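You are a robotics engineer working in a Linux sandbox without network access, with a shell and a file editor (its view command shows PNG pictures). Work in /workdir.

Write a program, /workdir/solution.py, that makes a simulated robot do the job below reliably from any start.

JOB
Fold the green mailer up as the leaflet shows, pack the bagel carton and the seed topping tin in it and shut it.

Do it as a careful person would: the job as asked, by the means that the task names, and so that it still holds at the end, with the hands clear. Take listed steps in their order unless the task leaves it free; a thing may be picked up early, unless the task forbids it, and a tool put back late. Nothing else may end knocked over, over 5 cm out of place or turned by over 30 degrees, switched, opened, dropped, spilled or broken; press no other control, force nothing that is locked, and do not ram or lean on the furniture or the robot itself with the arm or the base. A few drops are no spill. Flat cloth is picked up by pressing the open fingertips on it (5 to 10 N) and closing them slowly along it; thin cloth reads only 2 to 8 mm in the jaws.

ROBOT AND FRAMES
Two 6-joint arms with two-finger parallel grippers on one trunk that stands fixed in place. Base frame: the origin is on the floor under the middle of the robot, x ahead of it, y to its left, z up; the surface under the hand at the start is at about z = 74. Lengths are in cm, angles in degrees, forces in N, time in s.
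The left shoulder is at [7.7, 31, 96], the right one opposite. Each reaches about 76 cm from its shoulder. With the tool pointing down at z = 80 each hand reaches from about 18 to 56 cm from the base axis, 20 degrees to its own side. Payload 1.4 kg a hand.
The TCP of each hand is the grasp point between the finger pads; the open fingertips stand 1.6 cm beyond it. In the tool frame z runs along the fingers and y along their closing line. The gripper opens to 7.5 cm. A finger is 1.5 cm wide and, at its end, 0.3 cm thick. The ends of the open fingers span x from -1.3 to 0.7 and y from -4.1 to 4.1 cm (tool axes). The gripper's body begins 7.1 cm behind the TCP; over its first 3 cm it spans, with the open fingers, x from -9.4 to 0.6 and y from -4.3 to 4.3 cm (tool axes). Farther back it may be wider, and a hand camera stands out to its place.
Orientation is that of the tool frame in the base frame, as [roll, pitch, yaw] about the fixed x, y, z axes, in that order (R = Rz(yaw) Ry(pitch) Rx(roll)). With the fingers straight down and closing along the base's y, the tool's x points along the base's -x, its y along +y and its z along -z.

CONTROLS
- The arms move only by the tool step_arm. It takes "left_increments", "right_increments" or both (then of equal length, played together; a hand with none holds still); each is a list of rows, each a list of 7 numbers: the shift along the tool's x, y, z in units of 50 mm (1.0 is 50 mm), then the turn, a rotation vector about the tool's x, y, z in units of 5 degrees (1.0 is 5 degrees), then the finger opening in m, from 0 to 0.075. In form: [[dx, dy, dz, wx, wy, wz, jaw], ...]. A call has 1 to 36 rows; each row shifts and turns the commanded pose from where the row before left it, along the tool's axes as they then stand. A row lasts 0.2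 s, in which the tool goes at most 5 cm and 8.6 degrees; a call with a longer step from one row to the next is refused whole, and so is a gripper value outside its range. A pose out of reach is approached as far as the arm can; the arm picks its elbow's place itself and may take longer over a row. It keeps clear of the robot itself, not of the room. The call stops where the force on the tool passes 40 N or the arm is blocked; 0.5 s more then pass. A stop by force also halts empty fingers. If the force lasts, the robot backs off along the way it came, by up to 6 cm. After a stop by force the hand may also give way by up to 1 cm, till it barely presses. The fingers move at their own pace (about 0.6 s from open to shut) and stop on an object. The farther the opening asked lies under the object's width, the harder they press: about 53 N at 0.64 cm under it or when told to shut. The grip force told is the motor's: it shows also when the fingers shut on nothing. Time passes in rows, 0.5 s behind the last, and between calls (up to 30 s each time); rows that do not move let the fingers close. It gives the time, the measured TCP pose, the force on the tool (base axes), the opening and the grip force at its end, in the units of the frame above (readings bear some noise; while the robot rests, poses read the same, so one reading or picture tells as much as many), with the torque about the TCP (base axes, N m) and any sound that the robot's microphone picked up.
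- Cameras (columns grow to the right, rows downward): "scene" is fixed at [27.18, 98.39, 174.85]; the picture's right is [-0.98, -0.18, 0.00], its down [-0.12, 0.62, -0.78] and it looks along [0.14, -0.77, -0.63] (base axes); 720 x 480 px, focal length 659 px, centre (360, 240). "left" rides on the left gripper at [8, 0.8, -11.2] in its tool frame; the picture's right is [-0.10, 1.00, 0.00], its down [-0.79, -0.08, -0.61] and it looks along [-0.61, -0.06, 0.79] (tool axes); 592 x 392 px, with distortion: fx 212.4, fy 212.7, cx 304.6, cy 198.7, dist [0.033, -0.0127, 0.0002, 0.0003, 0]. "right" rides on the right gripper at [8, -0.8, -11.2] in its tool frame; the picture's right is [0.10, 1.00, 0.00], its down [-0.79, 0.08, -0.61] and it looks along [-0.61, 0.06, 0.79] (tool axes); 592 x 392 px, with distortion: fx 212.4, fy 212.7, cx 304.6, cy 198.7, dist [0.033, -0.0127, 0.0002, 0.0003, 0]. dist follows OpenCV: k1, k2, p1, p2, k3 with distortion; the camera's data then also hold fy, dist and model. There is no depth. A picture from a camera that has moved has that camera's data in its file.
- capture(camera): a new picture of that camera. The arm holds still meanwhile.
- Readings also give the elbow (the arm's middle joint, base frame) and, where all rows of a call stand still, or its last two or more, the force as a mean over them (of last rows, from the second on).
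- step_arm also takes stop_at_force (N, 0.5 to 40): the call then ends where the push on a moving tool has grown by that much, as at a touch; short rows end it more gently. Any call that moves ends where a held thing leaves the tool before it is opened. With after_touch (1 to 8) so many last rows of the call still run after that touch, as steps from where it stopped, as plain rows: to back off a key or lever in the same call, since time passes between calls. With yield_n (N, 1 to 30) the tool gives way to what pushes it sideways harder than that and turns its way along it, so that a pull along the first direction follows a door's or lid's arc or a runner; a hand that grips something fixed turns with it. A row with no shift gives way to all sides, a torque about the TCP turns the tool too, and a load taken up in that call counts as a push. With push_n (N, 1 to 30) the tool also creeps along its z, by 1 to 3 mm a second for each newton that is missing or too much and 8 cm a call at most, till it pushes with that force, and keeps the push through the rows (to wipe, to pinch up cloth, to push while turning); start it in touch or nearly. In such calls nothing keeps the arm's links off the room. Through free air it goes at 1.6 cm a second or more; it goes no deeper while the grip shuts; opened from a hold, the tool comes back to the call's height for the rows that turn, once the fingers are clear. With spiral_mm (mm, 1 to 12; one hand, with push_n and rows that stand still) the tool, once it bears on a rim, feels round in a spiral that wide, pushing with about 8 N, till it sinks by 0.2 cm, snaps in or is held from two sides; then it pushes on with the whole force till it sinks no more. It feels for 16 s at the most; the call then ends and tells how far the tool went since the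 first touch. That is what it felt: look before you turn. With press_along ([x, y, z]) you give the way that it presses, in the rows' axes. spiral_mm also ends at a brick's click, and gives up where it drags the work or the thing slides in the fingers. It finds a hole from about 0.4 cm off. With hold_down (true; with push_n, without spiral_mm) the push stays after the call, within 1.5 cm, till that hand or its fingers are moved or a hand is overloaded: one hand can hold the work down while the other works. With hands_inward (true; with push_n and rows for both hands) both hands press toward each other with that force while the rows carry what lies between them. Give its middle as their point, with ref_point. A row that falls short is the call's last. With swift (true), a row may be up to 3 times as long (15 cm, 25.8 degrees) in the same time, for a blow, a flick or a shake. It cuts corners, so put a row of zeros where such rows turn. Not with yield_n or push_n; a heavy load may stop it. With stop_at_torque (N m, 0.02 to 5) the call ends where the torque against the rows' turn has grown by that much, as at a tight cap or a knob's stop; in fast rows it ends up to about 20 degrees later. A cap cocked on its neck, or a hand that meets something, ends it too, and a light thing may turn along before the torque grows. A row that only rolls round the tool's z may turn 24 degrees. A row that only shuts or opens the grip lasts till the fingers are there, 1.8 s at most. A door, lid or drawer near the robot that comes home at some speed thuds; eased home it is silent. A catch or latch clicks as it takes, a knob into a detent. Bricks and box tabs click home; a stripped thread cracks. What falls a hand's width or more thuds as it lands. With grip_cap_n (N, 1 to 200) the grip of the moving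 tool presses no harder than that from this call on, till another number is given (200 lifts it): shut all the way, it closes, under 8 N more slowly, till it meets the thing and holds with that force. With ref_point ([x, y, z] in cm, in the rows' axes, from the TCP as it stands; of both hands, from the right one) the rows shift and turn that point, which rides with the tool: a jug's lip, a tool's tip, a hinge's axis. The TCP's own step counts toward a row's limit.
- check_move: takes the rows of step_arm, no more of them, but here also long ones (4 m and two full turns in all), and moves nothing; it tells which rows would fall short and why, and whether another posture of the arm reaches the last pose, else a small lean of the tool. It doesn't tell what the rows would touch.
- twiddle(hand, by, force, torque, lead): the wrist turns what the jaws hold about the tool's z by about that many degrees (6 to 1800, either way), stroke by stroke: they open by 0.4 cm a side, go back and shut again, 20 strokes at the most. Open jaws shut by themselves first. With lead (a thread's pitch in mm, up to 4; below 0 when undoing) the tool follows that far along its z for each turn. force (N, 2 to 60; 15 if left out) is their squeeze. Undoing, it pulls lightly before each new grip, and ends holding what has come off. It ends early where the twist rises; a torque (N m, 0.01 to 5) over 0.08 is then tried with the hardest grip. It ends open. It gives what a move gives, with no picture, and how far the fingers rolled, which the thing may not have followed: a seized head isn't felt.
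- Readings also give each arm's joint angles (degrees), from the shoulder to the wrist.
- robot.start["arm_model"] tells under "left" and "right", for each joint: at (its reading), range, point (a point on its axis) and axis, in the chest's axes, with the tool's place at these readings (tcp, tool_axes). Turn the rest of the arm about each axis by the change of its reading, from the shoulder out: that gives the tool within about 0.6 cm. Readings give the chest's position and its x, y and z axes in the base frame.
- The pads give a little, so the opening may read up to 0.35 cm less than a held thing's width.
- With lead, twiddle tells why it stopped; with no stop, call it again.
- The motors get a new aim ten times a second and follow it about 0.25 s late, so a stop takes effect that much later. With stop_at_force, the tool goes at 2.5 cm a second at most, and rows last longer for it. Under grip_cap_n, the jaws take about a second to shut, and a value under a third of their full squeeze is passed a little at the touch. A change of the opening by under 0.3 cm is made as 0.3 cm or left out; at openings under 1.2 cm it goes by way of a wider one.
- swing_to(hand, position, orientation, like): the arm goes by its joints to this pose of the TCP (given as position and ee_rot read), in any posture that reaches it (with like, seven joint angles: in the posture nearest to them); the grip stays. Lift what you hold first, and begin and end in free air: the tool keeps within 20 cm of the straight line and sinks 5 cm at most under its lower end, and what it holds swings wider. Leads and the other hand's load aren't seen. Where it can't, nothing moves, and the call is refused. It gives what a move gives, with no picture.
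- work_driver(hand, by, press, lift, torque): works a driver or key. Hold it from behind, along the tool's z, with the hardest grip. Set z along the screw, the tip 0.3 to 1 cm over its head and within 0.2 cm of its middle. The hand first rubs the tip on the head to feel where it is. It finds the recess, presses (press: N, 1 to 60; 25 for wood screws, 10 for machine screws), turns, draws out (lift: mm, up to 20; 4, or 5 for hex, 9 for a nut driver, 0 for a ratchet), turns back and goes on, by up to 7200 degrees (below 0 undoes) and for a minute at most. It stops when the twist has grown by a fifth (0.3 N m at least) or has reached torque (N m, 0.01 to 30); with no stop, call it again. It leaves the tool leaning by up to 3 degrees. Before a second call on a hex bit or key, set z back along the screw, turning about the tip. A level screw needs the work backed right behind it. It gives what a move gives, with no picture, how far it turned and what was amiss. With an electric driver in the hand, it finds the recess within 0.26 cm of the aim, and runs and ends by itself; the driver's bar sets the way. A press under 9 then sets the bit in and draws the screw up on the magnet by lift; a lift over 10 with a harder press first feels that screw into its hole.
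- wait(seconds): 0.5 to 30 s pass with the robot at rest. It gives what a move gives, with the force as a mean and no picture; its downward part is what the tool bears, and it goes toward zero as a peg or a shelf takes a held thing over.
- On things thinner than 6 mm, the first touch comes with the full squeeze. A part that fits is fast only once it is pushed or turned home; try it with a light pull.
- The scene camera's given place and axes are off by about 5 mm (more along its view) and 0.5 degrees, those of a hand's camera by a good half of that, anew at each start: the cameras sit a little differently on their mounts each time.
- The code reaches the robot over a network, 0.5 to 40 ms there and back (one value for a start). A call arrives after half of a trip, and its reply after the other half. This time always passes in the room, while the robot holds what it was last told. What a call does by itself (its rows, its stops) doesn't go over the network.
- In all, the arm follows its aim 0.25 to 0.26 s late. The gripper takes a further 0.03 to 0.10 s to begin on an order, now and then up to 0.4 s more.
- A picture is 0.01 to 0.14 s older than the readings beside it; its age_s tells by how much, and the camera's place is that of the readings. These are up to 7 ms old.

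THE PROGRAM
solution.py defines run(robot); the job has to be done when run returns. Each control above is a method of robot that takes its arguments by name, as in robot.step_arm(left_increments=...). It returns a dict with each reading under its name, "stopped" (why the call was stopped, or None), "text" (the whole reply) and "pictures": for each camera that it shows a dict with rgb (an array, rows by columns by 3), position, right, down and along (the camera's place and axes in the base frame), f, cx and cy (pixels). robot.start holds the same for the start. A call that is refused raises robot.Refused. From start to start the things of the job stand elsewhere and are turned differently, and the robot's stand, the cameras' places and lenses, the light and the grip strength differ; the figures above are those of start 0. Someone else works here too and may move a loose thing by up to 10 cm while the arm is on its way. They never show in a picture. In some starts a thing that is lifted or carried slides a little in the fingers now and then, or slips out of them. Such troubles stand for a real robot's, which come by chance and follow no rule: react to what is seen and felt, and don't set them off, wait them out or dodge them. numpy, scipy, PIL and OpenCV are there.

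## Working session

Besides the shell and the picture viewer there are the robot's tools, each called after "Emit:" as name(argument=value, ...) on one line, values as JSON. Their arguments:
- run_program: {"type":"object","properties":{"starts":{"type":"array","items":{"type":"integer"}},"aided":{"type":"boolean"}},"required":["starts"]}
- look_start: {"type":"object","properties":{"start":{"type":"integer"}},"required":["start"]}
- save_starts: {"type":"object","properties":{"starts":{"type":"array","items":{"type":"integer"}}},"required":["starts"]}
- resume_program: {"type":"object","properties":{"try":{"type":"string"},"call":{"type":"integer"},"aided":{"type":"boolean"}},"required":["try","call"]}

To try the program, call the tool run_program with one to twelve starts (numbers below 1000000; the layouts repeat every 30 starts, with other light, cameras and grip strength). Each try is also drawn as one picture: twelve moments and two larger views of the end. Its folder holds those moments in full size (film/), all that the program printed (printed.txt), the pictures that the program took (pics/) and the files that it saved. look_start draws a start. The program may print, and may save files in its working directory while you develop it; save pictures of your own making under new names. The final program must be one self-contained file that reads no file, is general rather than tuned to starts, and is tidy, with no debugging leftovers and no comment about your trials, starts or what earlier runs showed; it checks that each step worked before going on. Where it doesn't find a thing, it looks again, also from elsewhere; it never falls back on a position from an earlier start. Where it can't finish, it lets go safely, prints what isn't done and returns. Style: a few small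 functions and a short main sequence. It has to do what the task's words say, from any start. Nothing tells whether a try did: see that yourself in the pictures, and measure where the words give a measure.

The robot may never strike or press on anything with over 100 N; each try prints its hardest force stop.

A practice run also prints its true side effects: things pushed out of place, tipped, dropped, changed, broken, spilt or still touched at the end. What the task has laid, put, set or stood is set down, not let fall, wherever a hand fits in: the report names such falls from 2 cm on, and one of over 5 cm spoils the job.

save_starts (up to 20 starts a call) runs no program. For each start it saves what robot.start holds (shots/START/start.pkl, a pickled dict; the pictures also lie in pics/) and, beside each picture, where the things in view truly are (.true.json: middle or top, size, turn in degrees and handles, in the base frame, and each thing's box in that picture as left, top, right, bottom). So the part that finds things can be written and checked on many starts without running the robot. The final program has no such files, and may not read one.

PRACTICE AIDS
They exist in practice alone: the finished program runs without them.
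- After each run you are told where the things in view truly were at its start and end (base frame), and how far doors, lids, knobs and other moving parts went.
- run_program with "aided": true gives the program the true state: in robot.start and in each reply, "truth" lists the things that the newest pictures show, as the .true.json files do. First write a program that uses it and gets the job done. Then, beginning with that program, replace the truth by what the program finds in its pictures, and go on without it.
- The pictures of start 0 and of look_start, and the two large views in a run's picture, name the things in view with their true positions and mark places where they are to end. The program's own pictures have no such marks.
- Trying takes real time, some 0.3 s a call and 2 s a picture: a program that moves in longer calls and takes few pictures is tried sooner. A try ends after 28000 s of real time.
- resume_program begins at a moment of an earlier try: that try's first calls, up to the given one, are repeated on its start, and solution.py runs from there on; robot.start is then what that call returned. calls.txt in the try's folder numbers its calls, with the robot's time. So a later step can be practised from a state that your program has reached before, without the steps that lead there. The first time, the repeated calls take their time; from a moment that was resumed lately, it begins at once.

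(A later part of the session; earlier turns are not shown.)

```bash
cd /workdir && cat src/d_bench.py src/e_items.py src/f_place.py
```

```text
# ---------------------------------------------------------------- moves in the mailer's frame

def polar(radius, degrees):
    return radius * np.cos(degrees * RAD), radius * np.sin(degrees * RAD)


def raised(v, degrees):
    """The turn of the front or back wall about its crease."""
    return np.array([0, v, CARD / 2]), turn(X, np.sign(v) * degrees)


class Bench:
    """The mailer as last seen, and fingertip moves in its frame, with u toward the moving arm's own side."""

    def __init__(self, hands, eyes):
        self.hands, self.eyes, self.state, self.home = hands, eyes, None, None

    def angle(self, crease):
        return self.state[SLOT[crease]]

    def expect(self, angles):
        for crease, angle in angles.items():
            self.state[SLOT[crease]] = angle

    def stretch(self):
        """The pitch to add at the back of a mailer that lies far off."""
        return 1.8 * max(self.state[0] - 40, 0)

    def look(self, *arms, at=(), held=False):
        """Measures the mailer's place, unless it is held, and the creases in at, with the scene camera and these hands."""
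        views = [self.eyes.take(name) for name in ["scene"] + [arm.side for arm in arms]]
        slots = [SLOT[crease] for crease in at]
        spread = np.r_[np.multiply([2, 2, 5], 0.01 if held else 1), np.full(len(PANELS) - 1, 3.0)]
        spread[slots] = 10
        DEV.setdefault('looks', []).append((DEV['n'], len(views), self.state.copy(), at))  # dev

        def score(state):
            return sum(view.overlap(Shape(state)) for view in views)

        def scan(state):
            for slot in slots:
                tries = [np.where(np.arange(len(state)) == slot, angle, state) for angle in range(-30, 121, 6)]
                state = max(tries, key=lambda s: score(s) - 0.02 * abs(s - self.state)[slot])
            return state
        guesses = [self.state] + [scan(self.state), spot(views[:1], self.state, self.state[2] + np.arange(-32, 33, 4))] * (not held)
        fits = [scan(fit(views, guess, spread, [view.play / 100 for view in views], (2.5, 1.5, 0.8))[0]) for guess in guesses]
        best = max(fits, key=lambda state: score(state) + 30 * (state is fits[0]))
        found, count, _ = fit(views, best, spread, [view.play for view in views], (0.8, 0.4, 0.25))
        self.state[[0, 1, 2] + slots] = found[[0, 1, 2] + slots]
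        self.expect({wall: min(self.angle(wall), 89) for wall in ("front", "back")})
        compare(self, count, at)  # dev

    def measure(self, *creases):
        """The least of these creases' angles, as both hands see them from where they are."""
        self.look(*self.hands.arms, at=creases)
        return min(map(self.angle, creases))

    def way(self, arm, at, lean=0, pitch=0, roll=0, over=0, jaw=0, finger=0, force=None, fold=None):
        """A waypoint.  The fingers point to the middle by lean and to the back by pitch, and over turns
        them to the back after that; roll turns the camera from the front to the arm's side; finger 1
        or -1 puts that one fingertip there; fold (a point and a turn) carries all this along with a panel."""
        origin, axes = place_of(self.state)
        axes = axes * [arm.sign, 1, 1]
        r = turn(X, over) @ turn(Y, lean) @ turn(X, pitch) @ turn(Z, roll) @ frame(-Z, -Y)
        tip = np.array(at, float) - finger * jaw / 2 * r[:, 1]
        if fold:
            tip, r = fold[0] + fold[1] @ (tip - fold[0]), fold[1] @ r
        return origin + axes @ tip, axes @ r * [1, arm.sign, 1], jaw, None if force is None else axes @ force

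    def rows(self, arm, points, speed=4.0, **style):
        """Joint rows through points, each (u, v, w) or (u, v, w, {changes of style from here on})."""
        ways = []
        for point in points:
            style.update(*point[3:])
            ways.append(self.way(arm, point[:3], **style))
        return self.hands.line(arm, ways, speed)

    def go(self, arm, *points, **style):
        if len(points) > 1 and 'go' in DEV: return DEV['go'](arm, *points, **style)  # dev
        self.hands.play({arm: self.rows(arm, points, **style)})

    def press(self, arm, u, v, force=20, jaw=7, **style):
        """Holds the card down with both fingertips."""
        self.go(arm, (u, v, 3), (u, v, 1), (u, v, 0.1), *[(u, v, CARD, dict(force=-k * force * Z)) for k in (0.3, 0.6, 1)],
                jaw=jaw, **style)

    def rise(self, arm, by=6):
        p, r = arm.pose()
        self.hands.go(arm, (p, r), (p + Z, r), (p + by * Z, r))

    def aside(self, arm, by=5):
        """Lifts the hand clear and takes it out to its own side, from where it sees the mailer."""
        self.rise(arm, by)
        self.go(arm, (19, -1, 14), lean=22, pitch=15, roll=60, jaw=7, fold=(Z, turn(Z, -arm.sign * (self.state[2] + 90))))

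    def let_go(self, arm, jaw=4):
        self.hands.go(arm, arm.pose())
        self.hands.grip(arm, jaw)


def until(done, tries, what):
    """Counts tries for as long as a step isn't done."""
    for i in range(tries + 1):
        if done():
            return
        if i == tries:
            raise Trouble(what)
        yield i

# ---------------------------------------------------------------- the carton and the tin

class Item:
    """A thing to pack: its size, the hand that fetches it, and its (x, y, yaw) as last seen."""

    def __init__(self, name, size, side):
        self.name, self.size, self.side, self.pose = name, size, side, None
        self.round, self.hold = size[0] == size[1], 0.4 * size[2]
        if self.round:
            self.corners = np.array([[*polar(2.35, angle), size[2]] for angle in range(0, 360, 20)])
        else:
            self.corners = np.array([[i, j, k] for i in (-0.5, 0.5) for j in (-0.5, 0.5) for k in (0, 1)]) * size
        self.radius = size[0] / 2 if self.round else np.hypot(*size[:2]) / 2

    def coloured(self, view):
        """The pixels of the tin's red label, or of the yellow carton."""
        r, g, b = np.moveaxis(view.rgb / (view.rgb.sum(-1, keepdims=True) + 30), -1, 0)
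        mask = r - 2 * g + b > 0.12 if self.round else (g - b > 0.075) & (r > g) & (2 * g - r - b > 0.02)
        return cv2.morphologyEx(np.uint8(mask), cv2.MORPH_CLOSE, np.ones((3, 3)))

    def cover(self, view, vote, pose, floor):
        """The sum of a vote within the item's silhouette, and the silhouette's area."""
        origin, axes = place_of(pose)
        hull = cv2.convexHull(np.float32(view.project(origin + floor * Z + self.corners @ axes.T).clip(-50, 800)))[:, 0]
        low = np.floor(hull.min(0)).astype(int).clip(0)
        patch = vote[low[1]:int(hull[:, 1].max()) + 2, low[0]:int(hull[:, 0].max()) + 2]
        if not patch.size:
            return 0, 1
        mask = cv2.fillConvexPoly(np.zeros(np.multiply(patch.shape, 4), np.uint8), np.int32((hull - low) * 4 + 2), 1)
        return (patch * cv2.resize(np.float32(mask), patch.shape[::-1], interpolation=cv2.INTER_AREA)).sum(), cv2.contourArea(hull) + 1

    def find(self, view, floor=0.0):
        """The item's pose in a view: its silhouette fitted to each patch of its colour.  None if none fits."""
        coloured, best = self.coloured(view), (0.45, None)
        plan = view.plan(coloured, floor + self.corners[:, 2].mean(), 0.5)
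        _, _, stats, middles = cv2.connectedComponentsWithStats(plan)
        for outline in cv2.findContours(coloured, cv2.RETR_EXTERNAL, cv2.CHAIN_APPROX_SIMPLE)[0]:
            cv2.drawContours(coloured, [outline], 0, 1, -1)
        vote = np.where(coloured, 1.0, -1.0 * (view.rgb.max(-1) > 70))
        for area, (x, y) in zip(stats[1:, 4] / 4 / self.size[0] / self.size[1], CORNER + middles[1:] / 2):
            if 0.25 < area < 2.8 and 12 < x < 80 and abs(y) < 68:
                def score(pose):
                    return self.cover(view, vote, pose, floor)[0]
                pose = max((np.array([x, y, yaw]) for yaw in range(0, 180, 15)), key=score)
                for step in np.repeat([1, 0.5, 0.25, 0.12, 0.06], 3):
                    pose = max([pose, *(pose + step * np.vstack([np.diag([1, 1, 10]), -np.diag([1, 1, 10])]))], key=score)
                inside, size = self.cover(view, vote, pose, floor)
                if inside / size > best[0]:
                    best = inside / size, pose
        return best[1]

    def grasp(self, arm, pose, leans=(12, 20, 5, 28, 36, 44)):
        """Fingertip place and tool axes that take the item across its width, and their lean; None if out of reach."""
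        tip = np.array([*pose[:2], TABLE + self.hold])
        inward = np.arctan2(*(arm.points[0] - tip)[1::-1]) / RAD
        yaws = [inward] if self.round else sorted((pose[2], pose[2] + 180), key=lambda yaw: abs(wrap(yaw - inward - 35 * arm.sign)))
        for lean in leans:
            for yaw in yaws:
                r = turn(Z, yaw) @ turn(Y, lean) @ frame(-Z, X)
                if all(arm.reaches(tip + up * Z, r) for up in (0, 8)):
                    return tip, r, lean


def search(bench, item):
    """Finds the item with the scene camera, or else with its hand's camera from several places."""
    hands, arm = bench.hands, getattr(bench.hands, item.side)
    item.pose = item.find(bench.eyes.take("scene"))
    for i in until(lambda: item.pose is not None, 4, f"the {item.name} is not to be seen"):
        tip = np.array([(42, 36, 52, 34)[i], -arm.sign * (38, 24, 26, 52)[i], TABLE + 22])
        hands.play({arm: hands.swing(arm, tip, reach_out(arm, tip), 7.5)})
        item.pose = item.find(bench.eyes.take(arm.side))
    compare_item(item)  # dev


def pick(bench, item):
    """Takes hold of the item where the hand's camera shows it; gives the fingers' lean."""
    hands, arm = bench.hands, getattr(bench.hands, item.side)
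    for _ in range(8):
        before, grasp = item.pose, item.grasp(arm, item.pose)
        if grasp is None:
            raise Trouble(f"the {item.name} is out of reach")
        hands.play({arm: hands.swing(arm, grasp[0] + 7 * Z, grasp[1], 7.5)}, grip_cap_n=200)
        item.pose = item.find(bench.eyes.take(arm.side))
        compare_item(item)  # dev
        if item.pose is None:
            stand_back(hands, arm)
            search(bench, item)
        elif np.linalg.norm((item.pose - before)[:2]) < 2 and item.grasp(arm, item.pose, grasp[2:]):
            tip, r, lean = item.grasp(arm, item.pose, grasp[2:])
            hands.go(arm, (tip + 3 * Z, r), (tip + 2.5 * Z, r), (tip, r), speed=2)
            hands.settle(arm)
            if arm.pose()[0][2] < tip[2] + 0.45 and abs(hands.grip(arm, 0, 10) - item.size[1]) < 0.5:
                return lean
            hands.grip(arm, 7.5)
            bench.rise(arm, 7)
    raise Trouble(f"the {item.name} could not be gripped")


def park(bench, item, room):
    """Moves the item, just off the table, to the nearest place with room round it."""
    hands, arm = bench.hands, getattr(bench.hands, item.side)
    lean = pick(bench, item)
    places = np.argwhere(room.T > item.radius + 4) + CORNER
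    for x, y in sorted(places, key=lambda place: np.linalg.norm(place - item.pose[:2]))[::3]:
        grasp = item.grasp(arm, (x, y, 0), [lean])
        if grasp:
            (start, r0), (tip, r, _) = arm.pose(), grasp
            hands.go(arm, (start + 1.2 * Z, r0), (tip + 1.2 * Z, r), (tip + 0.1 * Z, r), speed=1.5)
            item.pose = np.array([x, y, 0])
            break
    hands.grip(arm, 7.5)
    bench.rise(arm, 8)


def in_tray(bench, item, floor):
    """Whether the hand's camera shows the item in the tray, on something that high."""
    arm, style = getattr(bench.hands, item.side), dict(lean=15, roll=90, over=9, jaw=6.4, speed=3)
    bench.go(arm, (0, -2, 10), **style)
    pose = item.find(bench.eyes.take(arm.side), floor)
    note('in tray', pose, bench.state[:3])  # dev
    bench.aside(arm, 1)
    return pose is not None and np.all(np.abs(turn(Z, -bench.state[2])[:2, :2] @ (pose - bench.state[:3])[:2]) < [7, 5])


def pack(bench, item, floor):
    """Sets the item down in the tray, with the hand tipped forward to keep the wrist off the lid."""
    hands, arm = bench.hands, getattr(bench.hands, item.side)
    other, v, w = hands.arms[arm is hands.left], 0.6, floor + item.hold + 0.3
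    for _ in until(lambda: in_tray(bench, item, floor), 3, f"the {item.name} is not in the mailer"):
        bench.go(arm, (26, -4, 13), lean=15, roll=90, jaw=7)
        style = dict(lean=pick(bench, item), roll=90, fold=(np.array([0, v, w]), turn(X, 9)))
        tip, r = arm.pose()
        hands.go(arm, (tip + 2 * Z, r), (tip + 4 * Z, r), speed=2)
        hands.play({arm: hands.swing(arm, *bench.way(arm, (25, -2, 5), **style)[:2])})
        bench.look(other)
        bench.go(arm, (20, -2, 9.5), (10, -1, 10), (0, 0, 10), (0, v, 8.5), speed=2.5, **style)
        hands.settle(arm)
        bench.go(arm, (0, v, w + 1), (0, v, w), speed=1.2, **style)
        jaw = item.size[1] + 0.8
        hands.grip(arm, jaw)
        bench.go(arm, (0, v, w + 2), (0, v, 7), jaw=jaw, speed=2, **style)

# ---------------------------------------------------------------- bringing the blank before the robot

def hub_of(state):
    """The middle of the smallest circle round the flat blank."""
    origin, axes = place_of(state)
    return origin + axes @ (4.8 * Y)


def reach_out(arm, tip):
    """Tool axes for a fingertip place, leaning out as far as the reach calls for."""
    return arm.facing(tip, np.clip(2.3 * (np.linalg.norm((tip - arm.points[0])[:2]) - 42), 8, 48))


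def stand_back(hands, *arms):
    """Takes the hands to the sides, out of the scene camera's way."""
    tips = {arm: np.array([24, -arm.sign * 46, TABLE + 18]) for arm in arms}
    hands.play({arm: hands.swing(arm, tip, arm.facing(tip, 10)) for arm, tip in tips.items()})


def survey(bench, views):
    """Looks at the flat blank in several postures, which tells the errors of the arms and cameras."""
    hands, middle = bench.hands, np.clip(place_of(bench.state)[0], [37, -7, 0], [44, 7, 99])
    for dx, dy, up, pitch, roll in [(-8, 22, 14, 25, 0), (4, 24, 10, 10, 60), (0, 16, 12, 35, -50), (-10, 16, 8, 15, 10)]:
        tips = {arm: middle + [dx, -arm.sign * dy, up] for arm in hands.arms}
        hands.play({arm: hands.swing(arm, tip, arm.facing(tip, pitch, roll * arm.sign), 0) for arm, tip in tips.items()})
        views = views + [bench.eyes.take(arm.side) for arm in hands.arms]
    bench.state = bench.eyes.calibrate(views, bench.state)
    compare(bench)  # dev


def table_edge(view):
    """How far ahead the table begins: the step to its colour, or the card's, in a plan."""
    rgb, vote = (view.plan(image, 0, 1.0)[50:110, 35:85] for image in (view.rgb, view.vote))
    bright = rgb.sum(-1) + 30
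    warmth, bare = (rgb[..., 0] - rgb[..., 2]) / bright, (vote < 0) & (np.arange(50) > 26)
    top = (vote > 0) | (np.abs(warmth - np.median(warmth[bare])) < 0.03) & (bright > 0.6 * np.median(bright[bare]))
    return CORNER[0] + 39.5 + np.argmax([top[:, i:i + 3].sum() - top[:, i - 3:i].sum() for i in range(5, 27)])


def working_state(view, state):
    """Where the blank is to lie: square before the robot, between the table's edge and the leaflet's green print."""
    green, shape = np.uint8(view.plan(view.vote, 0, 1.0) > 0.5), Shape(state)
    green[cv2.dilate(shape.draw(shape.points[:, :2] - CORNER, green.shape), np.ones((7, 7))) > 0] = 0
    x, y = (np.argwhere(cv2.erode(green, np.ones((2, 2))).T) + CORNER).T
    leaflet = x[(x > 58) & (np.abs(y) < 18)].min(initial=90)
    note('edge', table_edge(view), 'leaflet', leaflet)  # dev
    return flat(max(table_edge(view) + 10, np.clip(leaflet - 31.8, 35, 38.5)), 0, -90)


def room_for_items(state, goal):
    """A plan of how far each place is from the blank's way to its goal and from the work at its sides."""
    taken = np.zeros((160, 160), np.uint8)
    for k in np.linspace(0, 1, 6):
        shape = Shape(state)
        taken |= shape.draw((shape.points + k * (hub_of(goal) - hub_of(state)))[:, :2] - CORNER, taken.shape)
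    shape = Shape(flat(goal[0], 2.5, -48))
    taken |= shape.draw(shape.points[:, :2] - CORNER, taken.shape)
    x, y = np.meshgrid(*np.arange(160) + CORNER[:, None])
    taken |= (np.hypot(x - hub_of(goal)[0] + 1, y) < 26) | ((np.abs(x - goal[0]) < 6) & (np.abs(y) < 28))
    room = cv2.distanceTransform(1 - taken, cv2.DIST_L2, 5)
    return room, room * (np.abs(x - goal[0] - 3) < 7) * (np.abs(y) < 45)


def touch_down(tip, r, force):
    return [(tip + Z, r), (tip, r), *[(tip, r, 0, -k * force * Z) for k in (0, 0.3, 0.6, 1)]]


def slide(bench, shift, spin):
    """Presses a fingertip of each hand on the flat blank, and shifts and turns it about its hub."""
    hands, state, ways = bench.hands, bench.state, {}
    press = 11 if abs(spin) > 20 or np.linalg.norm(shift) > 5 else 6
    for arm in hands.arms:
        tips = np.array([hub_of(state) + k * shift + turn(Z, state[2] + k * spin) @ (-2.8 * Y) + CARD * Z
                         + turn(Z, (k - 0.5) * spin) @ (-arm.sign * 11.5 * Y) for k in np.linspace(0, 1, 7)])
        pulls = np.vstack([0 * Z, unit(np.diff(tips, axis=0)) / 2])
        ways[arm] = [(tip, reach_out(arm, tip), 0, press * (pull - Z)) for tip, pull in zip(tips, pulls)]
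    hands.play({arm: hands.swing(arm, way[0][0] + 5 * Z, way[0][1], 0) for arm, way in ways.items()})
    hands.play({arm: hands.line(arm, touch_down(*way[0][:2], press) + way, 1.2) for arm, way in ways.items()})
    for arm in hands.arms:
        tip, r = arm.pose()
        ways[arm] = [(tip, r, 0, -press * Z), (tip + 0.5 * Z, r), (tip + 6 * Z, r), (tip + 12 * Z, r, 7)]
    hands.play({arm: hands.line(arm, way) for arm, way in ways.items()})


def find_blank(bench):
    """Finds the flat blank wherever it lies, in the scene camera and the hands' cameras together."""
    views = [bench.eyes.take(name) for name in ("scene", "left", "right")]
    guess = spot(views, flat(45, 0, 0), range(-180, 180, 4))
    bench.state = fit(views, guess, np.r_[2, 2, 5, np.full(len(guess) - 3, 1e-3)], [view.play for view in views], (2.5, 1.5, 0.8, 0.4))[0]
    compare(bench)  # dev


def bring(bench, goal):
    """Slides the blank to its goal.  It lags the fingers by a third, and is turned a little nearer to the robot."""
    def misses():
        spin = wrap(goal[2] - bench.state[2])
        return hub_of(goal) - hub_of(bench.state) - 2 * X * (abs(spin) > 25), spin
    for _ in until(lambda: np.all(np.abs(np.r_[misses()]) < [1, 1.5, 1, 3]), 16, "the blank does not slide"):
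        shift, spin = misses()
        far = np.linalg.norm(shift)
        slide(bench, unit(shift) * min(1.4 * far, 13), np.clip(1.5 * spin, -75, 75) * (far < 7))
        find_blank(bench)


def lay_out(bench, items):
    """Finds everything, clears the items out of the way and lays the blank square before the robot."""
    hands = bench.hands
    stand_back(hands, *hands.arms)
    scene = bench.eyes.take("scene")
    bench.state = spot([scene], flat(45, 0, 0), range(-180, 180, 4))
    survey(bench, [scene])
    goal = working_state(scene, bench.state)
    bench.home = np.array([min(goal[0], max(goal[0] - 2.8, 39)), 0, -90])
    note('goal', goal[:3])  # dev
    room, parking = room_for_items(bench.state, goal)
    stand_back(hands, *hands.arms)
    for item in items:
        search(bench, item)
        if sample(room, item.pose[None, :2] - CORNER)[0] < item.radius + 1.5:
            park(bench, item, parking)
    find_blank(bench)
    bring(bench, goal)
    stand_back(hands, *hands.arms)
    survey(bench, [bench.eyes.take("scene")])
    for arm in hands.arms:
        bench.aside(arm, 1)
```

```bash
cd /workdir && cat src/g_fold.py src/h_main.py src/xr.py src/x1.py mk.sh brief.sh tmp/ed.py
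```

```text
# ---------------------------------------------------------------- ears, front wall and back wall

class Flap:
    """A panel that lies flat: a point on its crease, the way it points (X or -Y) and its length."""

    def __init__(self, u, v, out, length, **style):
        self.crease, self.out, self.length = np.array([u, v, 0.0]), out, length
        self.style = dict(dict(finger=-1) if out[0] else dict(finger=1, roll=90), **style)

    def at(self, angle, beyond=0, up=0, push=0, down=0, lift=0, **style):
        """A point by the panel's free edge when it stands at an angle, with forces along it, down and across it."""
        ray, onward = (self.out * np.cos(a * RAD) + Z * np.sin(a * RAD) for a in (angle, angle + 90))
        return (*(self.crease + (self.length + beyond) * ray + up * Z), dict(force=lift * onward - push * ray - down * Z, **style))


def pinch(hands, arm, what, cap=200):
    if hands.grip(arm, 0, cap) < 0.1:
        raise Trouble(f"the fingers have missed the {what}")


def peel(bench, arm, flap):
    """Lifts a flat ear by friction on its edge, far enough for it to stay ajar."""
    at = flap.at
    bench.go(arm, at(0, 1.2, 3, lean=10), at(0, 1.0, 1), at(0, 0.9, 0.4), at(0, 0.8), at(0, 0.7, down=2), at(0, 0.3, push=1, down=2),
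             at(0, push=2, down=2), at(0, push=4, down=2), at(0, push=4, down=1), jaw=7, **flap.style)
    bench.go(arm, at(2, push=4, lean=10), at(7, push=4), at(15, push=4, lean=6), at(25, push=4, lean=0), at(35, push=3, lean=-5),
             at(42, push=3, lean=-8), at(42, 1.0), at(30, 2.0, lean=5), jaw=7, **flap.style)


def fold_over(bench, arm, flap):
    """Gets under an ear that is ajar and presses it right over, so that it springs back to upright."""
    at = flap.at
    bench.go(arm, at(15, 2, lean=32), at(0, 1.3, 1), at(0, 0.8, 0.4), at(0, 0.2, 0.4), at(1, -0.2, 0.4), at(8, -0.6, 0.2), at(20, -1.0),
             *[at(angle, -1.4) for angle in range(35, 156, 20)], at(165, -1.4, 0.2), at(171, -1.4, 0.2, down=2), at(171, -1.4, 0.1, down=5), **flap.style)
    bench.go(arm, at(150, -1.4, lean=32), at(120, -1.2), at(90, -0.8), at(70, 0), at(70, 3), **flap.style)


def stand_back_ear(bench, arm, other):
    """Creases an ear of the back wall, so that it stands up as a handle."""
    name, ear = arm.side + " back ear", Flap(EAR, 8.7, X, 4.95, pitch=10 + bench.stretch())

    def stands():
        bench.go(arm, (16, 10, 7), lean=10, pitch=ear.style["pitch"], jaw=7)
        bench.look(arm, at=[name])
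        return bench.angle(name) > 55
    bench.go(other, (5, 2, 9), lean=30, roll=90, jaw=7)
    bench.press(other, 5, 2, 18, lean=30, roll=90)
    for _ in until(stands, 6, f"the {name} does not stand"):
        if bench.angle(name) < 11:
            peel(bench, arm, ear)
        else:
            fold_over(bench, arm, ear)
            bench.expect({name: 90})
            bench.rise(arm, 2)
    bench.expect({name: 90})
    bench.aside(arm, 2)
    bench.aside(other, 8)


def loosen_front_wall(bench):
    """Holds the front wall down and lifts the rest by the standing back ear, which leaves the wall ajar.
    It is set down askew, which gives a hand room between the wall and the robot."""
    left, right = bench.hands.arms
    bench.press(left, 5, -7.8, 20, jaw=2.4, lean=20, roll=90)
    grasp, pitch = (EAR, 8.2, 2.2), 18 + bench.stretch()
    bench.go(right, (EAR, 7.5, 9), grasp, pitch=pitch, jaw=4.5)
    pinch(bench.hands, right, "right back ear", 12)
    lifts = [(*grasp, dict(fold=raised(FRONT, -a), pitch=pitch - a / 2, force=f * Z))
             for a, f in ((5, 1), (15, 2), (35, 2), (62, 2), (62, 2), (28, 0), (15, 0), (4, 0), (0, 0))]
    bench.go(right, *lifts[:6])
    bench.go(left, (5, -8.2, 0.5), (6, -9, 3), (15, -8, 7), jaw=2.4, lean=20, roll=90)
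    bench.state[:3] = bench.home + [0.4 * max(39 - bench.home[0], 0), 2.5, 42]
    bench.go(right, *lifts[5:], speed=2)
    bench.hands.grip(right, 4)
    bench.aside(right, 6)
    bench.aside(left, 3)


def crease_front_wall(bench):
    """Pushes the front wall, which is ajar, up and right over, so that it springs back to upright."""
    left, right = bench.hands.arms
    front = Flap(7, FRONT, -Y, 6.05, lean=0, pitch=23)
    at = front.at
    bench.go(left, (2, 6.4, 10), lean=30, roll=90, jaw=7)
    bench.press(left, 2, 6.4, 22, lean=30, roll=90)
    if bench.angle("front") < 60:
        start = [at(35, 1.6, pitch=23), at(15, 0.7), at(6, 0.4), at(18, 0, -1.3),
                 *[at(angle, 0, -1.3, lift=lift, push=0.5) for angle, lift in ((25, 1), (35, 2), (45, 3), (60, 3), (75, 3))]]
    else:
        start = [at(55, 3, pitch=23), at(50, -0.5)]
    bench.go(right, (14, -9, 9, dict(pitch=8)), *start, *[at(angle, -1.2, lift=3, lean=angle / 4 - 17) for angle in (90, 110, 130, 150)],
             at(163, -1.2, 0.2), at(170, -1.2, 0.2), *[at(172, -1.2, 0.1)] * 14, **front.style)
    bench.go(right, at(150, -1.2, lean=20), at(120, -1.2), at(90, -0.8, lean=5), at(70, 0), at(70, 3), **front.style)
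    bench.aside(right, 2)
    bench.aside(left, 9)


def stand_front_wall(bench):
    for _ in until(lambda: bench.measure("front") > 81.5, 6, "the front wall does not stand"):
        if bench.angle("front") < 17 or bench.angle("front") < 60 and bench.state[2] < -65:
            loosen_front_wall(bench)
            bench.expect({"front": 25})
        else:
            crease_front_wall(bench)
            bench.expect({"front": 82, "left front ear": -18, "right front ear": -18})


def square_up(bench):
    """Slides the mailer by its front wall back to where the hands reach all of it."""
    right = bench.hands.right
    hold, style = (3, FRONT - 0.6, 3.8), dict(lean=15, pitch=5, roll=90)
    for _ in until(lambda: np.all(np.abs(wrap(bench.state[:3] - bench.home)) < [1.5, 3, 5]), 4, "the mailer does not slide"):
        bench.go(right, (*hold[:2], 8.5), hold, jaw=4, **style)
        pinch(bench.hands, right, "front wall")
        bench.state[:3] = bench.home
        bench.go(right, hold, speed=1.5, **style)
        bench.hands.settle(right)
        bench.let_go(right)
        bench.aside(right, 6)
        bench.look(*bench.hands.arms)


def fold_front_ear(bench, arm, other):
    """Sweeps an ear of the standing front wall round and pinches it flat against the wall, which the other hand holds."""
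    def at(angle, radius=3.3, w=2.8, **style):
        u, v = polar(radius, angle)
        return EAR + u, FRONT + v, w, style
    name, hold, style = arm.side + " front ear", (5, FRONT - 0.4, 3.8), dict(lean=35, pitch=-5, roll=90, jaw=7, finger=-1)
    square_up(bench)
    for _ in until(lambda: bench.measure(name) > 72, 3, f"the {name} does not stay in"):
        bench.go(other, (*hold[:2], 8.5), hold, (*hold, dict(jaw=0)), hold, hold, (*hold, dict(force=-6 * Z)), (*hold, dict(force=-12 * Z)),
                 lean=30, pitch=6, roll=90, jaw=4)
        bench.look(arm)
        bench.go(arm, at(-75, 4, 9, jaw=0), at(-75, 4), at(-60), at(-40), at(-20, jaw=2), at(0, jaw=4), at(20, jaw=7),
                 *[at(angle) for angle in range(40, 141, 20)], **style)
        bench.go(arm, at(150, jaw=5), at(160, jaw=3), at(170, jaw=1.5), at(174, jaw=0.8), at(174), at(174), **style)
        bench.go(arm, at(160, jaw=3), at(130, jaw=6), at(90), at(60), at(60, w=9), **style)
        bench.let_go(other)
        bench.aside(other, 6)
        bench.aside(arm, 2)
        bench.expect({name: 90})
    bench.expect({name: 90})


def raise_back_wall(bench):
    """Turns the back wall up by its ears: halfway with the right hand, the rest with the left, which keeps hold."""
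    def at(angle, along, out, pitch, down=0):
        return EAR, BACK + along, CARD / 2 + out, dict(fold=raised(BACK, angle), pitch=pitch, force=-down * Z)
    hands, start = bench.hands, bench.measure("back")
    left, right = hands.arms
    bench.go(right, (EAR + 2, 7, 11, dict(pitch=6)), at(start, 3, 8, 5), at(start, 3, 2.8, 5), jaw=4)
    pinch(hands, right, "right back ear")
    bench.go(right, *[at(angle, 3, 2.8, 5, 2) for angle in (*np.linspace(start, 43, 5)[1:], 43)])
    bench.go(left, (EAR + 2, 4, 12, dict(pitch=6)), at(42, 7.3, 7.8, -38), at(42, 3.3, 2.8, -38), jaw=4)
    pinch(hands, left, "left back ear")
    bench.state[:3] = bench.home = np.array([39.0, 0, -90])
    hands.play({right: bench.rows(right, [at(43, 3, 2.8, 5, 2)] * 2, 1.5), left: bench.rows(left, [at(42, 3.3, 2.8, -38, 2)] * 2, 1.5)})
    bench.let_go(right)
    bench.go(right, (EAR, 2, 9), (18, -3, 12, dict(pitch=30, lean=15, roll=50, jaw=7)), pitch=45, jaw=4)
    bench.go(left, *[at(angle, 3.3, 2.8, -38, 4) for angle in (55, 68, 80, 89, 89)])
    bench.expect({"back": 89})
    bench.look(right, at=["back"])
    if bench.angle("back") < 82:
        raise Trouble("the back wall does not stand")


# ---------------------------------------------------------------- side walls

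def roll_side(bench, arm, other, hold, pitch):
    """Raises a side wall and rolls its inner half over the ears.  The other hand pinches the mailer at hold.
    The finger creeps toward the crease at the end, or the tabs would wedge on the floor."""
    side = Flap(SIDE, 0, X, 12.9, lean=45, pitch=25, finger=1)
    at, held = side.at, other.pose()[0]

    def tip_up(degrees):
        bench.go(other, hold, hold, pitch=pitch, fold=(SIDE * X, turn(Y, degrees)), force=-4 * Z * (degrees == 0))

    def over(angle, lean, jaw=7.4):
        u, w = polar(np.interp(angle, (120, 180, 266), (4.6, 4.9, 3.6)), angle)
        return 8.85 + u, 0, 6.6 + w, dict(lean=lean, pitch=36, jaw=jaw, force=np.array([-w, 0, u]) * 0.6)
    bench.go(arm, at(0, 3, 6), at(0, 2.5, 1), **side.style)
    tip_up(7)
    bench.go(arm, at(0, 1, 0.7), at(0, -0.6, 0.7), at(6, -0.5, 0.3), **side.style)
    tip_up(0)
    bench.go(arm, *[at(angle, -0.4, -1.3 * np.cos(angle * RAD), lift=1) for angle in (20, 32, 45)],
             at(58, -1.3, lift=1, pitch=32, lean=38), at(72, -1.5, lift=1, lean=30, jaw=3), at(86, -1.7, lift=1, lean=24, jaw=7.4),
             at(98, -1.7, lift=1, lean=20), speed=1.5, **side.style)
    bench.state[:2] += (other.pose()[0] - held)[:2]
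    bench.go(arm, over(120, 18), over(140, 14), over(160, 10), over(180, 8), speed=0.9, **side.style)
    for _ in until(lambda: 0.6 < arm.width < 1.2, 5, f"the {arm.side} wall has not rolled over"):
        bench.go(arm, over(200, 8, 7), over(222, 5, 5), over(242, 2, 3.4), over(255, 0, 2.4), over(266, 0, 1.6), speed=0.9, **side.style)
        bench.hands.grip(arm, 0)


def leave_side(bench, arm):
    bench.let_go(arm, 2.6)
    bench.go(arm, (EAR, -1.5, 5), (EAR, -3, 9), jaw=2.6, pitch=36)
    bench.aside(arm, 1)


def lock_side(bench, arm):
    """Strokes the inner half of the rolled wall down between the fingers until both its tabs have clicked."""
    hands = bench.hands

    def locked():
        return hands.heard.count("click") >= 2
    for i in until(locked, 8, f"the {arm.side} wall's tabs have not clicked"):
        bench.let_go(arm, 2)
        bench.go(arm, (EAR, -1.5, 3.8), jaw=2, pitch=24)
        hands.grip(arm, 0, 8 + i)
        for w, share in ((3.7, 0.4), (3.5, 0.7), (3.2, 0.9), (2.8, 1), (2.4, 1), (2, 1), (1.6, 1)):
            bench.go(arm, (EAR, -1.5, w), pitch=24, force=-share * (19 + i) * Z)
            if locked() or arm.pose()[0][2] < TABLE + 1.5 or arm.force[2] > 30:
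                break


def fold_side(bench, arm, other, hold, pitch):
    bench.hands.heard = ""
    roll_side(bench, arm, other, hold, pitch)
    lock_side(bench, arm)
    bench.expect({"front": 89, arm.side + " outer": 90, arm.side + " top": 80, arm.side + " inner": 100})
    leave_side(bench, arm)
    leave_side(bench, other)


def fold_right_side(bench):
    left, right = bench.hands.arms
    for _ in until(lambda: bench.measure("right outer") > 70, 2, "the right wall does not stay up"):
        raise_back_wall(bench)
        fold_side(bench, right, left, (EAR, 2.9, 3.5), 51)
    bench.expect({"right outer": 90})


def fold_left_side(bench):
    left, right = bench.hands.arms
    for _ in until(lambda: bench.measure("left outer") > 70, 2, "the left wall does not stay up"):
        bench.go(right, (EAR, -3, 9), (EAR, -2, 5), (EAR, 0, 2.6), jaw=3, pitch=36)
        pinch(bench.hands, right, "right wall")
        bench.look(left)
        fold_side(bench, left, right, (EAR, 0, 2.6), 36)
    bench.expect({"left outer": 90})


# ---------------------------------------------------------------- the lid

BESIDE = dict(lean=60, pitch=0, roll=90)


def crease_wing(bench, arm):
    """Sweeps a wing of the standing lid round and pinches it flat against the lid."""
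    def at(angle, radius=3.8, **style):
        u, v = polar(radius, angle)
        return WING + u, BACK - v, 13, style
    style = dict(BESIDE, jaw=7, finger=1)
    bench.go(arm, (18, 0, 16, dict(jaw=2)), (18, BACK + 2.5, 14), at(-35, 4.5), at(-15), at(0, jaw=4), at(20, jaw=7), speed=2.5, **style)
    bench.go(arm, *[at(angle) for angle in range(40, 141, 20)], at(150, jaw=5), at(160, jaw=3), at(170, jaw=1.5), at(174, jaw=1.2),
             speed=1, **style)
    bench.hands.grip(arm, 0)


def fold_wings(bench):
    """Each hand holds the lid while the other creases the wing on its side."""
    hands, names = bench.hands, ("left wing", "right wing")
    left, right = hands.arms
    square_up(bench)
    for _ in until(lambda: bench.measure(*names) > 88, 3, "the lid's wings do not stay in"):
        bench.go(left, (18, 0, 16), (18, BACK, 15), (10, BACK + 0.2, 14), (5, BACK + 0.2, 13), jaw=5, **BESIDE)
        pinch(hands, left, "lid")
        bench.look(right)
        crease_wing(bench, right)
        hands.grip(left, 4)
        bench.go(left, (10, BACK, 14), (18, BACK, 15), jaw=4, **BESIDE)
        bench.expect({"right wing": 170})
        bench.look(left)
        crease_wing(bench, left)
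        for arm in (right, left):
            hands.grip(arm, 2.5)
            bench.go(arm, (4.6, BACK - 1.5, 13, dict(jaw=5)), (6, BACK - 2.5, 13, dict(jaw=7.4)), (9, BACK - 2.5, 13), (14, BACK - 2.5, 14),
                     speed=1.5, **BESIDE)
            bench.aside(arm, 1)
        bench.expect(dict.fromkeys(names, 102))


def on_lid(lid, tuck, along, out=0.0, u=2, **style):
    """A point on the tuck flap, or before its crease on the lid, with the creases at these angles."""
    w, v = np.sum([polar(LID + min(along, 0), lid), polar(max(along, 0), lid + tuck), polar(out, lid + tuck - 90)], 0)
    return u, BACK - v, CARD / 2 + WALL + w, style


def crease_tuck(bench, arm):
    """Pinches the tuck flap and turns it forward, bending the lid back to give the wrist room."""
    def at(lid, tuck, along=3.8):
        return on_lid(lid, tuck, along, over=max(lid + tuck, 3))
    style = dict(lean=25, roll=90)
    bench.go(arm, (16, 0, 24), (4, BACK - 0.5, 25), at(0, 0), over=10, jaw=4, speed=3, **style)
    pinch(bench.hands, arm, "tuck flap")
    bench.go(arm, at(-10, 25), at(-25, 55), at(-42, 85), *[at(-58, 113)] * 6, at(-40, 85), at(-24, 62), speed=1.5, **style)
    bench.hands.grip(arm, 3)
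    bench.go(arm, at(-24, 62, 8), jaw=3, **style)


def tuck_in(bench, arm):
    """Straddles the corner of lid and tuck flap, leads the flap into the tray and presses the lid down."""
    def at(lid, tuck, over, push):
        w, v = np.add(polar(push, lid + tuck + 90), polar(np.clip(lid / 20, 0, 2.5), lid + 90))
        return on_lid(lid, tuck, 3.9, 0.15, over=over, force=np.array([0, -v, w]))
    style = dict(lean=12, roll=90, jaw=4.4, finger=1)
    bench.go(arm, on_lid(-22, 60, 7, 2, over=25), on_lid(-22, 60, 4.5, 1.5), at(-18, 62, 22, 0), at(-8, 70, 20, 1), at(0, 82, 18, 2),
             at(8, 95, 16, 3), at(18, 106, 18, 4), at(30, 112, 22, 4.5), speed=0.7, **style)
    for i in until(lambda: arm.pose()[0][2] < TABLE + 8.6, 3, "the tuck flap does not go in"):
        bench.go(arm, *[at(lid, tuck + 3 * i, over, 4.5 + i) for lid, tuck, over in
                        ((42, 114, 28), (52, 114, 34), (59, 114, 36), (66, 112, 32))], at(72, 108, 26, 4), speed=0.7, **style)
    style.update(finger=-1, jaw=7.4, over=5)
    bench.go(arm, *[on_lid(lid, 0, -3, 0.15, force=-2 * Z) for lid in (72, 72, 72, 77, 83, 90)], on_lid(90, 0, -3, force=-6 * Z), speed=1, **style)
    bench.go(arm, on_lid(90, 0, -3, 1), on_lid(90, 0, -3, 8), speed=1, **style)


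def shut_lid(bench):
    left, right = bench.hands.arms
    for _ in until(lambda: bench.measure("lid") > 80, 1, "the lid does not stay shut"):
        bench.go(left, (16, -3, 11), (8.75, -0.5, 9), (8.75, -0.5, 7.2), *[(8.75, -0.5, 6.7, dict(force=-f * Z)) for f in (4, 10, 18, 18)],
                 lean=38, pitch=8)
        bench.look(right)
        crease_tuck(bench, right)
        tuck_in(bench, right)
        bench.go(left, (8.75, -0.5, 6.8), (11, -1, 10), lean=38, pitch=8)
        bench.aside(left, 1)
        bench.aside(right, 1)
        bench.expect({"lid": 90, "tuck": 90})


# ---------------------------------------------------------------- the job

def let_all_go(bench):
    """Sets down what the hands hold and takes them clear."""
    hands = bench.hands
    for arm in hands.arms:
        with suppress(Trouble):
            tip, r = arm.pose()
            if arm.jaw == 0 and arm.width > 4:
                hands.play({arm: hands.line(arm, [(np.r_[tip[:2], TABLE + 1], r)], 1)}, stop_at_force=10)
        with suppress(Trouble):
            bench.let_go(arm, max(arm.width + 0.8, 5))
            bench.rise(arm, 12)
    for arm in hands.arms:
        with suppress(Trouble):
            stand_back(hands, arm) if bench.home is None else bench.aside(arm, 1)


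def attempt(bench, step, *arguments):
    """Does a step; after a trouble it lets go, looks at the mailer anew and starts the step again."""
    for i in range(4):
        try:
            if i and bench.home is not None:
                bench.look(*bench.hands.arms)
            step(bench, *arguments)
            return True
        except Trouble as trouble:
            print("Trouble:", trouble)
            note("TROUBLE", trouble, DEV['n'])  # dev
            if DEV.get('strict'): return False  # dev
            let_all_go(bench)
    return False


def run(robot):
    hands = Hands(robot)
    bench = Bench(hands, Eyes(hands))
    left, right = hands.arms
    carton, tin = Item("bagel carton", (11.8, 5.6, 2.2), "left"), Item("seed topping tin", (5.4, 5.4, 1.7), "right")
    bench, left, right = resume(robot, bench, carton, tin)  # dev
    steps = {"laying the blank out": (lay_out, (carton, tin)),
             "the left back ear": (stand_back_ear, left, right),
             "the right back ear": (stand_back_ear, right, left),
             "the front wall": (stand_front_wall,),
             "the right front ear": (fold_front_ear, right, left),
             "the left front ear": (fold_front_ear, left, right),
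             "the back and right walls": (fold_right_side,),
             "the left wall": (fold_left_side,),
             "packing the carton": (pack, carton, CARD),
             "packing the tin": (pack, tin, CARD + carton.size[2]),
             "the lid's wings": (fold_wings,),
             "shutting the lid": (shut_lid,)}
    steps = choose(steps)  # dev
    for i, step in enumerate(steps.values()):
        stage(list(steps)[i])  # dev
        if not attempt(bench, *step):
            print("Not done:", ", ".join(list(steps)[i:]))
            return
    print("The mailer is folded, packed and shut.")

KEYS = 'lay lbe rbe front rfe lfe right left carton tin wings shut'.split()
def resume(robot, b, *items):
    DEV['items'] = items; digest(robot.start); DEV['strict'] = STRICT
    if FROM: b = restore(robot, *FROM[:2])
    DEV['bench'] = b; DEV['world'] = not FROM
    if 'custom' in globals(): custom(b, items)
    return b, *b.hands.arms
def choose(steps):
    DEV['keys'] = dict(zip(steps, KEYS)); names = list(steps)[KEYS.index(FROM[2]) if FROM else 0:KEYS.index(UNTIL) + 1]
    return {k: steps[k] for k in names}
def stage(name):
    name = DEV['keys'][name]; snapshot(); note('STAGE', name, DEV['n']); DEV['world'] = name == 'lay'; slow(DEV['bench'], name in SLOW)
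main = run
def run(robot):
    try: main(robot); note('STAGE end', DEV['n'])
    finally: finish()
FROM, UNTIL, SLOW, STRICT = None, 'shut', (), False
#!/bin/bash
cd /workdir/src; cat a_head.py b_arm.py c_flat.py dev.py d_bench.py e_items.py f_place.py g_fold.py h_main.py xr.py x1.py > ../solution.py; python3 -m py_compile ../solution.py
#!/bin/bash
# one line a stage for the last N runs: calls, troubles, bad sightings
for d in $(ls -d /workdir/runs/* | sort | tail -${1:-1}); do echo "== $(basename $d): $(grep '^STAGE' $d/log.txt | awk '{if(n)printf "%s:%d ",n,$3-p; n=$2;p=$3} END{print n}')"; grep -E "TROUBLE|MISS|!!|stopped|out of reach|thud" $d/log.txt | sed -e 's/  */ /g' | cut -c1-${2:-210} | head -${3:-12}; tail -3 $d/printed.txt | cut -c1-200; done
def sub(f,a,b,n=1):
    f='/workdir/'+f; s=open(f).read(); assert s.count(a)>=1,(f,a); open(f,'w').write(s.replace(a,b) if n==0 else s.replace(a,b,n))
def between(f,a,b,new):
    f='/workdir/'+f; s=open(f).read(); i=s.index(a); j=s.index(b,i) if b else len(s); open(f,'w').write(s[:i]+new+s[j:])
A,B,C,D,E,F,G,H=['src/'+n+'.py' for n in 'a_head b_arm c_flat d_bench e_items f_place g_fold h_main'.split()]
```

```bash
cd /workdir && ls runs | tail -12; for d in runs/080*; do echo $d; grep STAGE $d/log.txt | tr '\n' ' '; echo; done
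```

```text
077_start25
078_start20
079_start0
079_start2
079_start3
079_start5
080_start2
080_start5
080_start6
080_start7
080_start8
080_start9
runs/080_start2
STAGE lay 0 STAGE lbe 115 STAGE rbe 135 STAGE front 165 STAGE end 340 
runs/080_start5
STAGE lay 0 STAGE lbe 62 STAGE rbe 88 STAGE front 113 STAGE rfe 154 STAGE lfe 185 STAGE right 203 STAGE left 261 STAGE carton 300 STAGE tin 328 STAGE wings 351 STAGE shut 381 STAGE end 404 
runs/080_start6
STAGE lay 0 STAGE lbe 71 STAGE rbe 96 STAGE front 121 STAGE rfe 162 STAGE lfe 192 STAGE right 210 STAGE left 265 STAGE carton 308 STAGE tin 334 STAGE wings 357 STAGE shut 387 STAGE end 475 
runs/080_start7
STAGE lay 0 STAGE lbe 59 STAGE rbe 79 STAGE front 104 STAGE rfe 133 STAGE lfe 164 STAGE right 182 STAGE left 240 STAGE carton 280 STAGE tin 308 STAGE wings 333 STAGE shut 363 STAGE end 386 
runs/080_start8
STAGE lay 0 STAGE lbe 71 STAGE rbe 91 STAGE front 116 STAGE rfe 145 STAGE lfe 176 STAGE right 194 STAGE left 267 STAGE carton 308 STAGE tin 333 STAGE wings 361 STAGE shut 391 STAGE end 414 
runs/080_start9
STAGE lay 0 STAGE lbe 79 STAGE rbe 104 STAGE front 129 STAGE end 179 
```

```bash
cd /workdir && sed -n '/STAGE shut/,$p' runs/080_start6/log.txt | sed -e 's/  */ /g' | cut -c1-200 | head -50; echo; sed -n '/STAGE shut/,$p' runs/080_start7/log.txt | sed -e 's/  */ /g' | cut -c1-200
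```

```text
STAGE shut 387
 SEE (40.1 0.2 -87.1) err (-0.12 0.14 -0.08) 579 lid=-0/-1 
391 L(-9.3 -0.9 6.3) e(-0.5 -0.4 -0.4) F(-2 0 22) j0.0/43 
 SEE (40.1 0.2 -87.3) err (-0.06 0.08 -0.30) 405 
394 R(2.0 5.6 21.2) e(0.0 -0.0 0.0) F(2 -1 1) j4.0/0 fw=90 
395 R(2.0 5.6 21.3) e(-0.0 -0.1 0.0) F(4 -6 0) j0.2/59 tf=2 
396 R(2.1 7.9 19.5) e(0.1 0.2 0.1) F(-1 2 0) j0.2/59 bw=88 l=-22 tf=62 
397 R(2.1 7.8 19.5) e(0.0 0.1 0.0) F(0 -1 -2) j3.0/0 bw=89 tf=56 
398 R(1.9 5.3 23.0) e(-0.1 0.1 0.2) F(1 1 -2) j3.0/0 
399 R(1.8 1.9 16.0) e(-0.3 2.2 2.2) F(-4 6 7) j4.5/1 bw=90 l=4 tf=115 
400 R(2.5 -1.9 6.8) e(0.5 1.0 -0.1) F(4 -3 1) j4.5/0 M(44.9 0.7 -75) l=5 liw=99 llw=102 tf=66 
401 R(2.9 -7.0 4.5) e(0.9 -1.0 -1.6) F(3 -3 2) j7.4/0 
402 R(2.2 -6.0 13.9) e(0.1 0.0 -0.3) F(0 -1 -4) j7.4/0 
403 L(-11.3 -1.3 9.6) e(-0.3 -0.3 -0.4) F(1 -3 0) j0.0/43 
404 L(-11.5 -1.5 10.2) e(-0.3 -0.2 -0.4) F(1 -0 -3) j0.0/43 
405 L(-19.2 -0.1 13.8) e(-0.1 -0.0 -0.2) F(0 1 -1) j7.0/0 
406 R(2.3 -6.0 14.6) e(0.1 -0.1 -0.3) F(-0 -0 -3) j7.4/0 
407 R(19.2 -1.9 13.8) e(0.3 -0.0 -0.2) F(-1 1 -1) j7.1/0 
 SEE (44.8 0.8 -74.8) err (-0.13 0.09 0.21) 505 lid=6/5 tuck=90/66 
TROUBLE the lid does not stay shut 410
411 L(-19.4 -0.6 13.6) e(-0.0 -0.0 -0.2) F(1 3 -0) j7.0/0 
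412 R(17.8 -10.8 13.6) e(0.1 -0.1 -0.2) F(-0 4 2) j7.1/0 
 SEE (44.8 0.8 -74.8) err (-0.10 0.09 0.21) 494 tuck=90/66 
 SEE (44.8 0.8 -74.8) err (-0.11 0.09 0.18) 504 lid=7/5 tuck=90/66 
419 L(-8.6 -0.3 6.0) e(0.1 0.2 -0.7) F(-4 -2 25) j0.0/43 M(45.5 0.2 -76) 
 SEE (45.4 0.3 -76.4) err (-0.12 0.10 -0.40) 393 tuck=90/66 
MISS right 1.1 at [51.33 -2.38 99. ] q [ 28.33 56.05 17.28 86. 68.69 -75.17]
MISS right 2.0 at [51.35 -0.32 95.22] q [ 29.69 62.05 14.51 86. 67.21 -72.38]
422 R(2.0 5.3 20.0) e(0.0 -0.3 -1.0) F(1 -5 -1) j4.0/0 
423 R(2.0 5.3 19.9) e(0.0 -0.2 -1.0) F(1 1 1) j0.0/43 
TROUBLE the fingers have missed the tuck flap 423
424 L(-8.5 -0.4 6.6) e(0.7 0.6 0.5) F(-4 -6 9) j0.0/43 M(45.8 -0.1 -77) 
425 L(-6.9 -0.3 8.4) e(2.3 0.7 2.4) F(-2 -0 12) j4.9/0 l=2 llw=114 tf=65 
426 L(-7.0 -0.8 19.2) e(-0.1 -0.5 -1.2) F(-2 -4 -2) j5.0/0 M(46.0 -0.5 -77) llw=103 tf=64 
427 R(1.9 5.3 18.2) e(-0.0 -0.0 -1.7) F(-3 15 4) j0.0/43 tf=66 
428 R(2.0 5.4 18.2) e(0.0 0.1 -1.7) F(-0 -0 0) j5.1/0 l=14 
MISS right 2.5 at [ 51.11 -0.37 104.24] q [ 29.79 52.92 13.74 86. 67.41 -70.15]
429 R(1.8 4.6 28.5) e(-0.2 -0.4 -1.3) F(1 -7 -6) j5.1/0 l=7 
430 L(-6.9 -0.9 19.0) e(0.0 -0.1 -1.3) F(0 1 -2) j5.0/0 
431 L(-19.0 3.3 12.4) e(-0.3 -0.1 -1.6) F(4 5 -0) j6.9/0 
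432 R(1.6 4.3 28.1) e(-0.2 -0.2 -1.4) F(2 -6 -3) j5.1/0 
433 R(18.2 -5.7 12.6) e(-0.1 -0.2 -1.4) F(-0 4 -0) j7.0/0 
435 left rfe=90
 SEE (45.9 -0.3 -77.0) err (-0.11 0.18 -0.04) 500 tuck=90/66 
 SEE (45.9 -0.3 -77.0) err (-0.10 0.18 -0.04) 505 lid=9/7 tuck=90/66 
440 L(-8.7 -0.6 6.1) e(0.0 -0.1 -0.6) F(-4 -3 26) j0.0/45 M(46.4 -0.8 -78) bw=90 llw=102 
 SEE (46.4 -0.7 -78.2) err (-0.05 0.14 -0.21) 392 tuck=90/66 
MISS right 1.2 at [52.22 -3.52 99. ] q [ 26.85 56.35 16.8 86. 68.78 -74.78]
MISS right 2.1 at [52.3 -1.46 95.22] q [ 28.18 62.5 13.72 86. 67.24 -71.99]
443 R(2.0 5.0 19.8) e(0.0 -0.6 -1.1) F(3 -6 -2) j4.0/0 riw=100 

STAGE shut 363
 SEE (39.3 -1.6 -92.3) err (-0.13 -0.05 -0.27) 623 lid=1/0 rw=108/103 
367 L(-9.1 -0.7 6.5) e(-0.3 -0.2 -0.2) F(-1 -1 23) j0.0/42 
369 right lbe=90
 SEE (39.3 -1.7 -92.4) err (-0.12 -0.06 -0.35) 416 rw=108/103 
370 R(2.1 5.6 21.3) e(0.1 -0.1 0.0) F(6 -10 -5) j4.0/0 
371 R(2.1 5.6 21.2) e(0.1 -0.1 -0.0) F(4 -6 -1) j0.2/55 l=2 
372 R(2.2 8.1 19.5) e(0.2 0.3 0.0) F(-2 3 -0) j0.2/55 bw=89 l=-23 tf=62 
373 R(2.2 8.0 19.4) e(0.2 0.2 -0.0) F(0 -0 -2) j3.0/0 tf=56 
374 R(2.2 5.3 22.6) e(0.2 0.1 -0.2) F(-4 5 -2) j3.0/0 
375 R(2.0 0.1 13.8) e(0.0 0.4 -0.0) F(-3 2 4) j4.5/0 bw=90 fw=90 l=30 tf=114 
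376 R(1.9 -2.2 7.8) e(-0.1 0.8 0.9) F(1 -5 4) j4.3/4 M(39.5 -1.6 -92) l=72 row=90 tf=115 
377 R(2.1 -5.3 5.9) e(0.1 0.7 -0.2) F(5 -1 6) j7.4/1 M(39.4 -1.7 -92) fw=89 l=91 tf=88 
378 R(2.1 -5.9 13.9) e(0.1 0.1 -0.2) F(-3 3 -3) j7.4/0 bw=91 
379 L(-11.1 -1.1 9.8) e(-0.1 -0.1 -0.2) F(1 1 -4) j0.0/42 row=90 
380 L(-11.1 -1.0 10.7) e(-0.1 0.0 -0.1) F(0 -1 -3) j0.0/42 
381 L(-18.8 -1.9 13.9) e(0.1 -0.1 -0.1) F(0 5 0) j7.0/0 
382 R(2.2 -5.9 14.6) e(0.1 0.0 -0.3) F(2 -2 -3) j7.4/0 
383 R(19.1 -0.1 14.2) e(0.1 0.1 0.2) F(-2 7 1) j7.1/0 
384 scene bw=91
 SEE (39.2 -1.7 -92.5) err (-0.16 -0.05 -0.50) 776 lid=90/91 rw=108/103 
STAGE end 386
```

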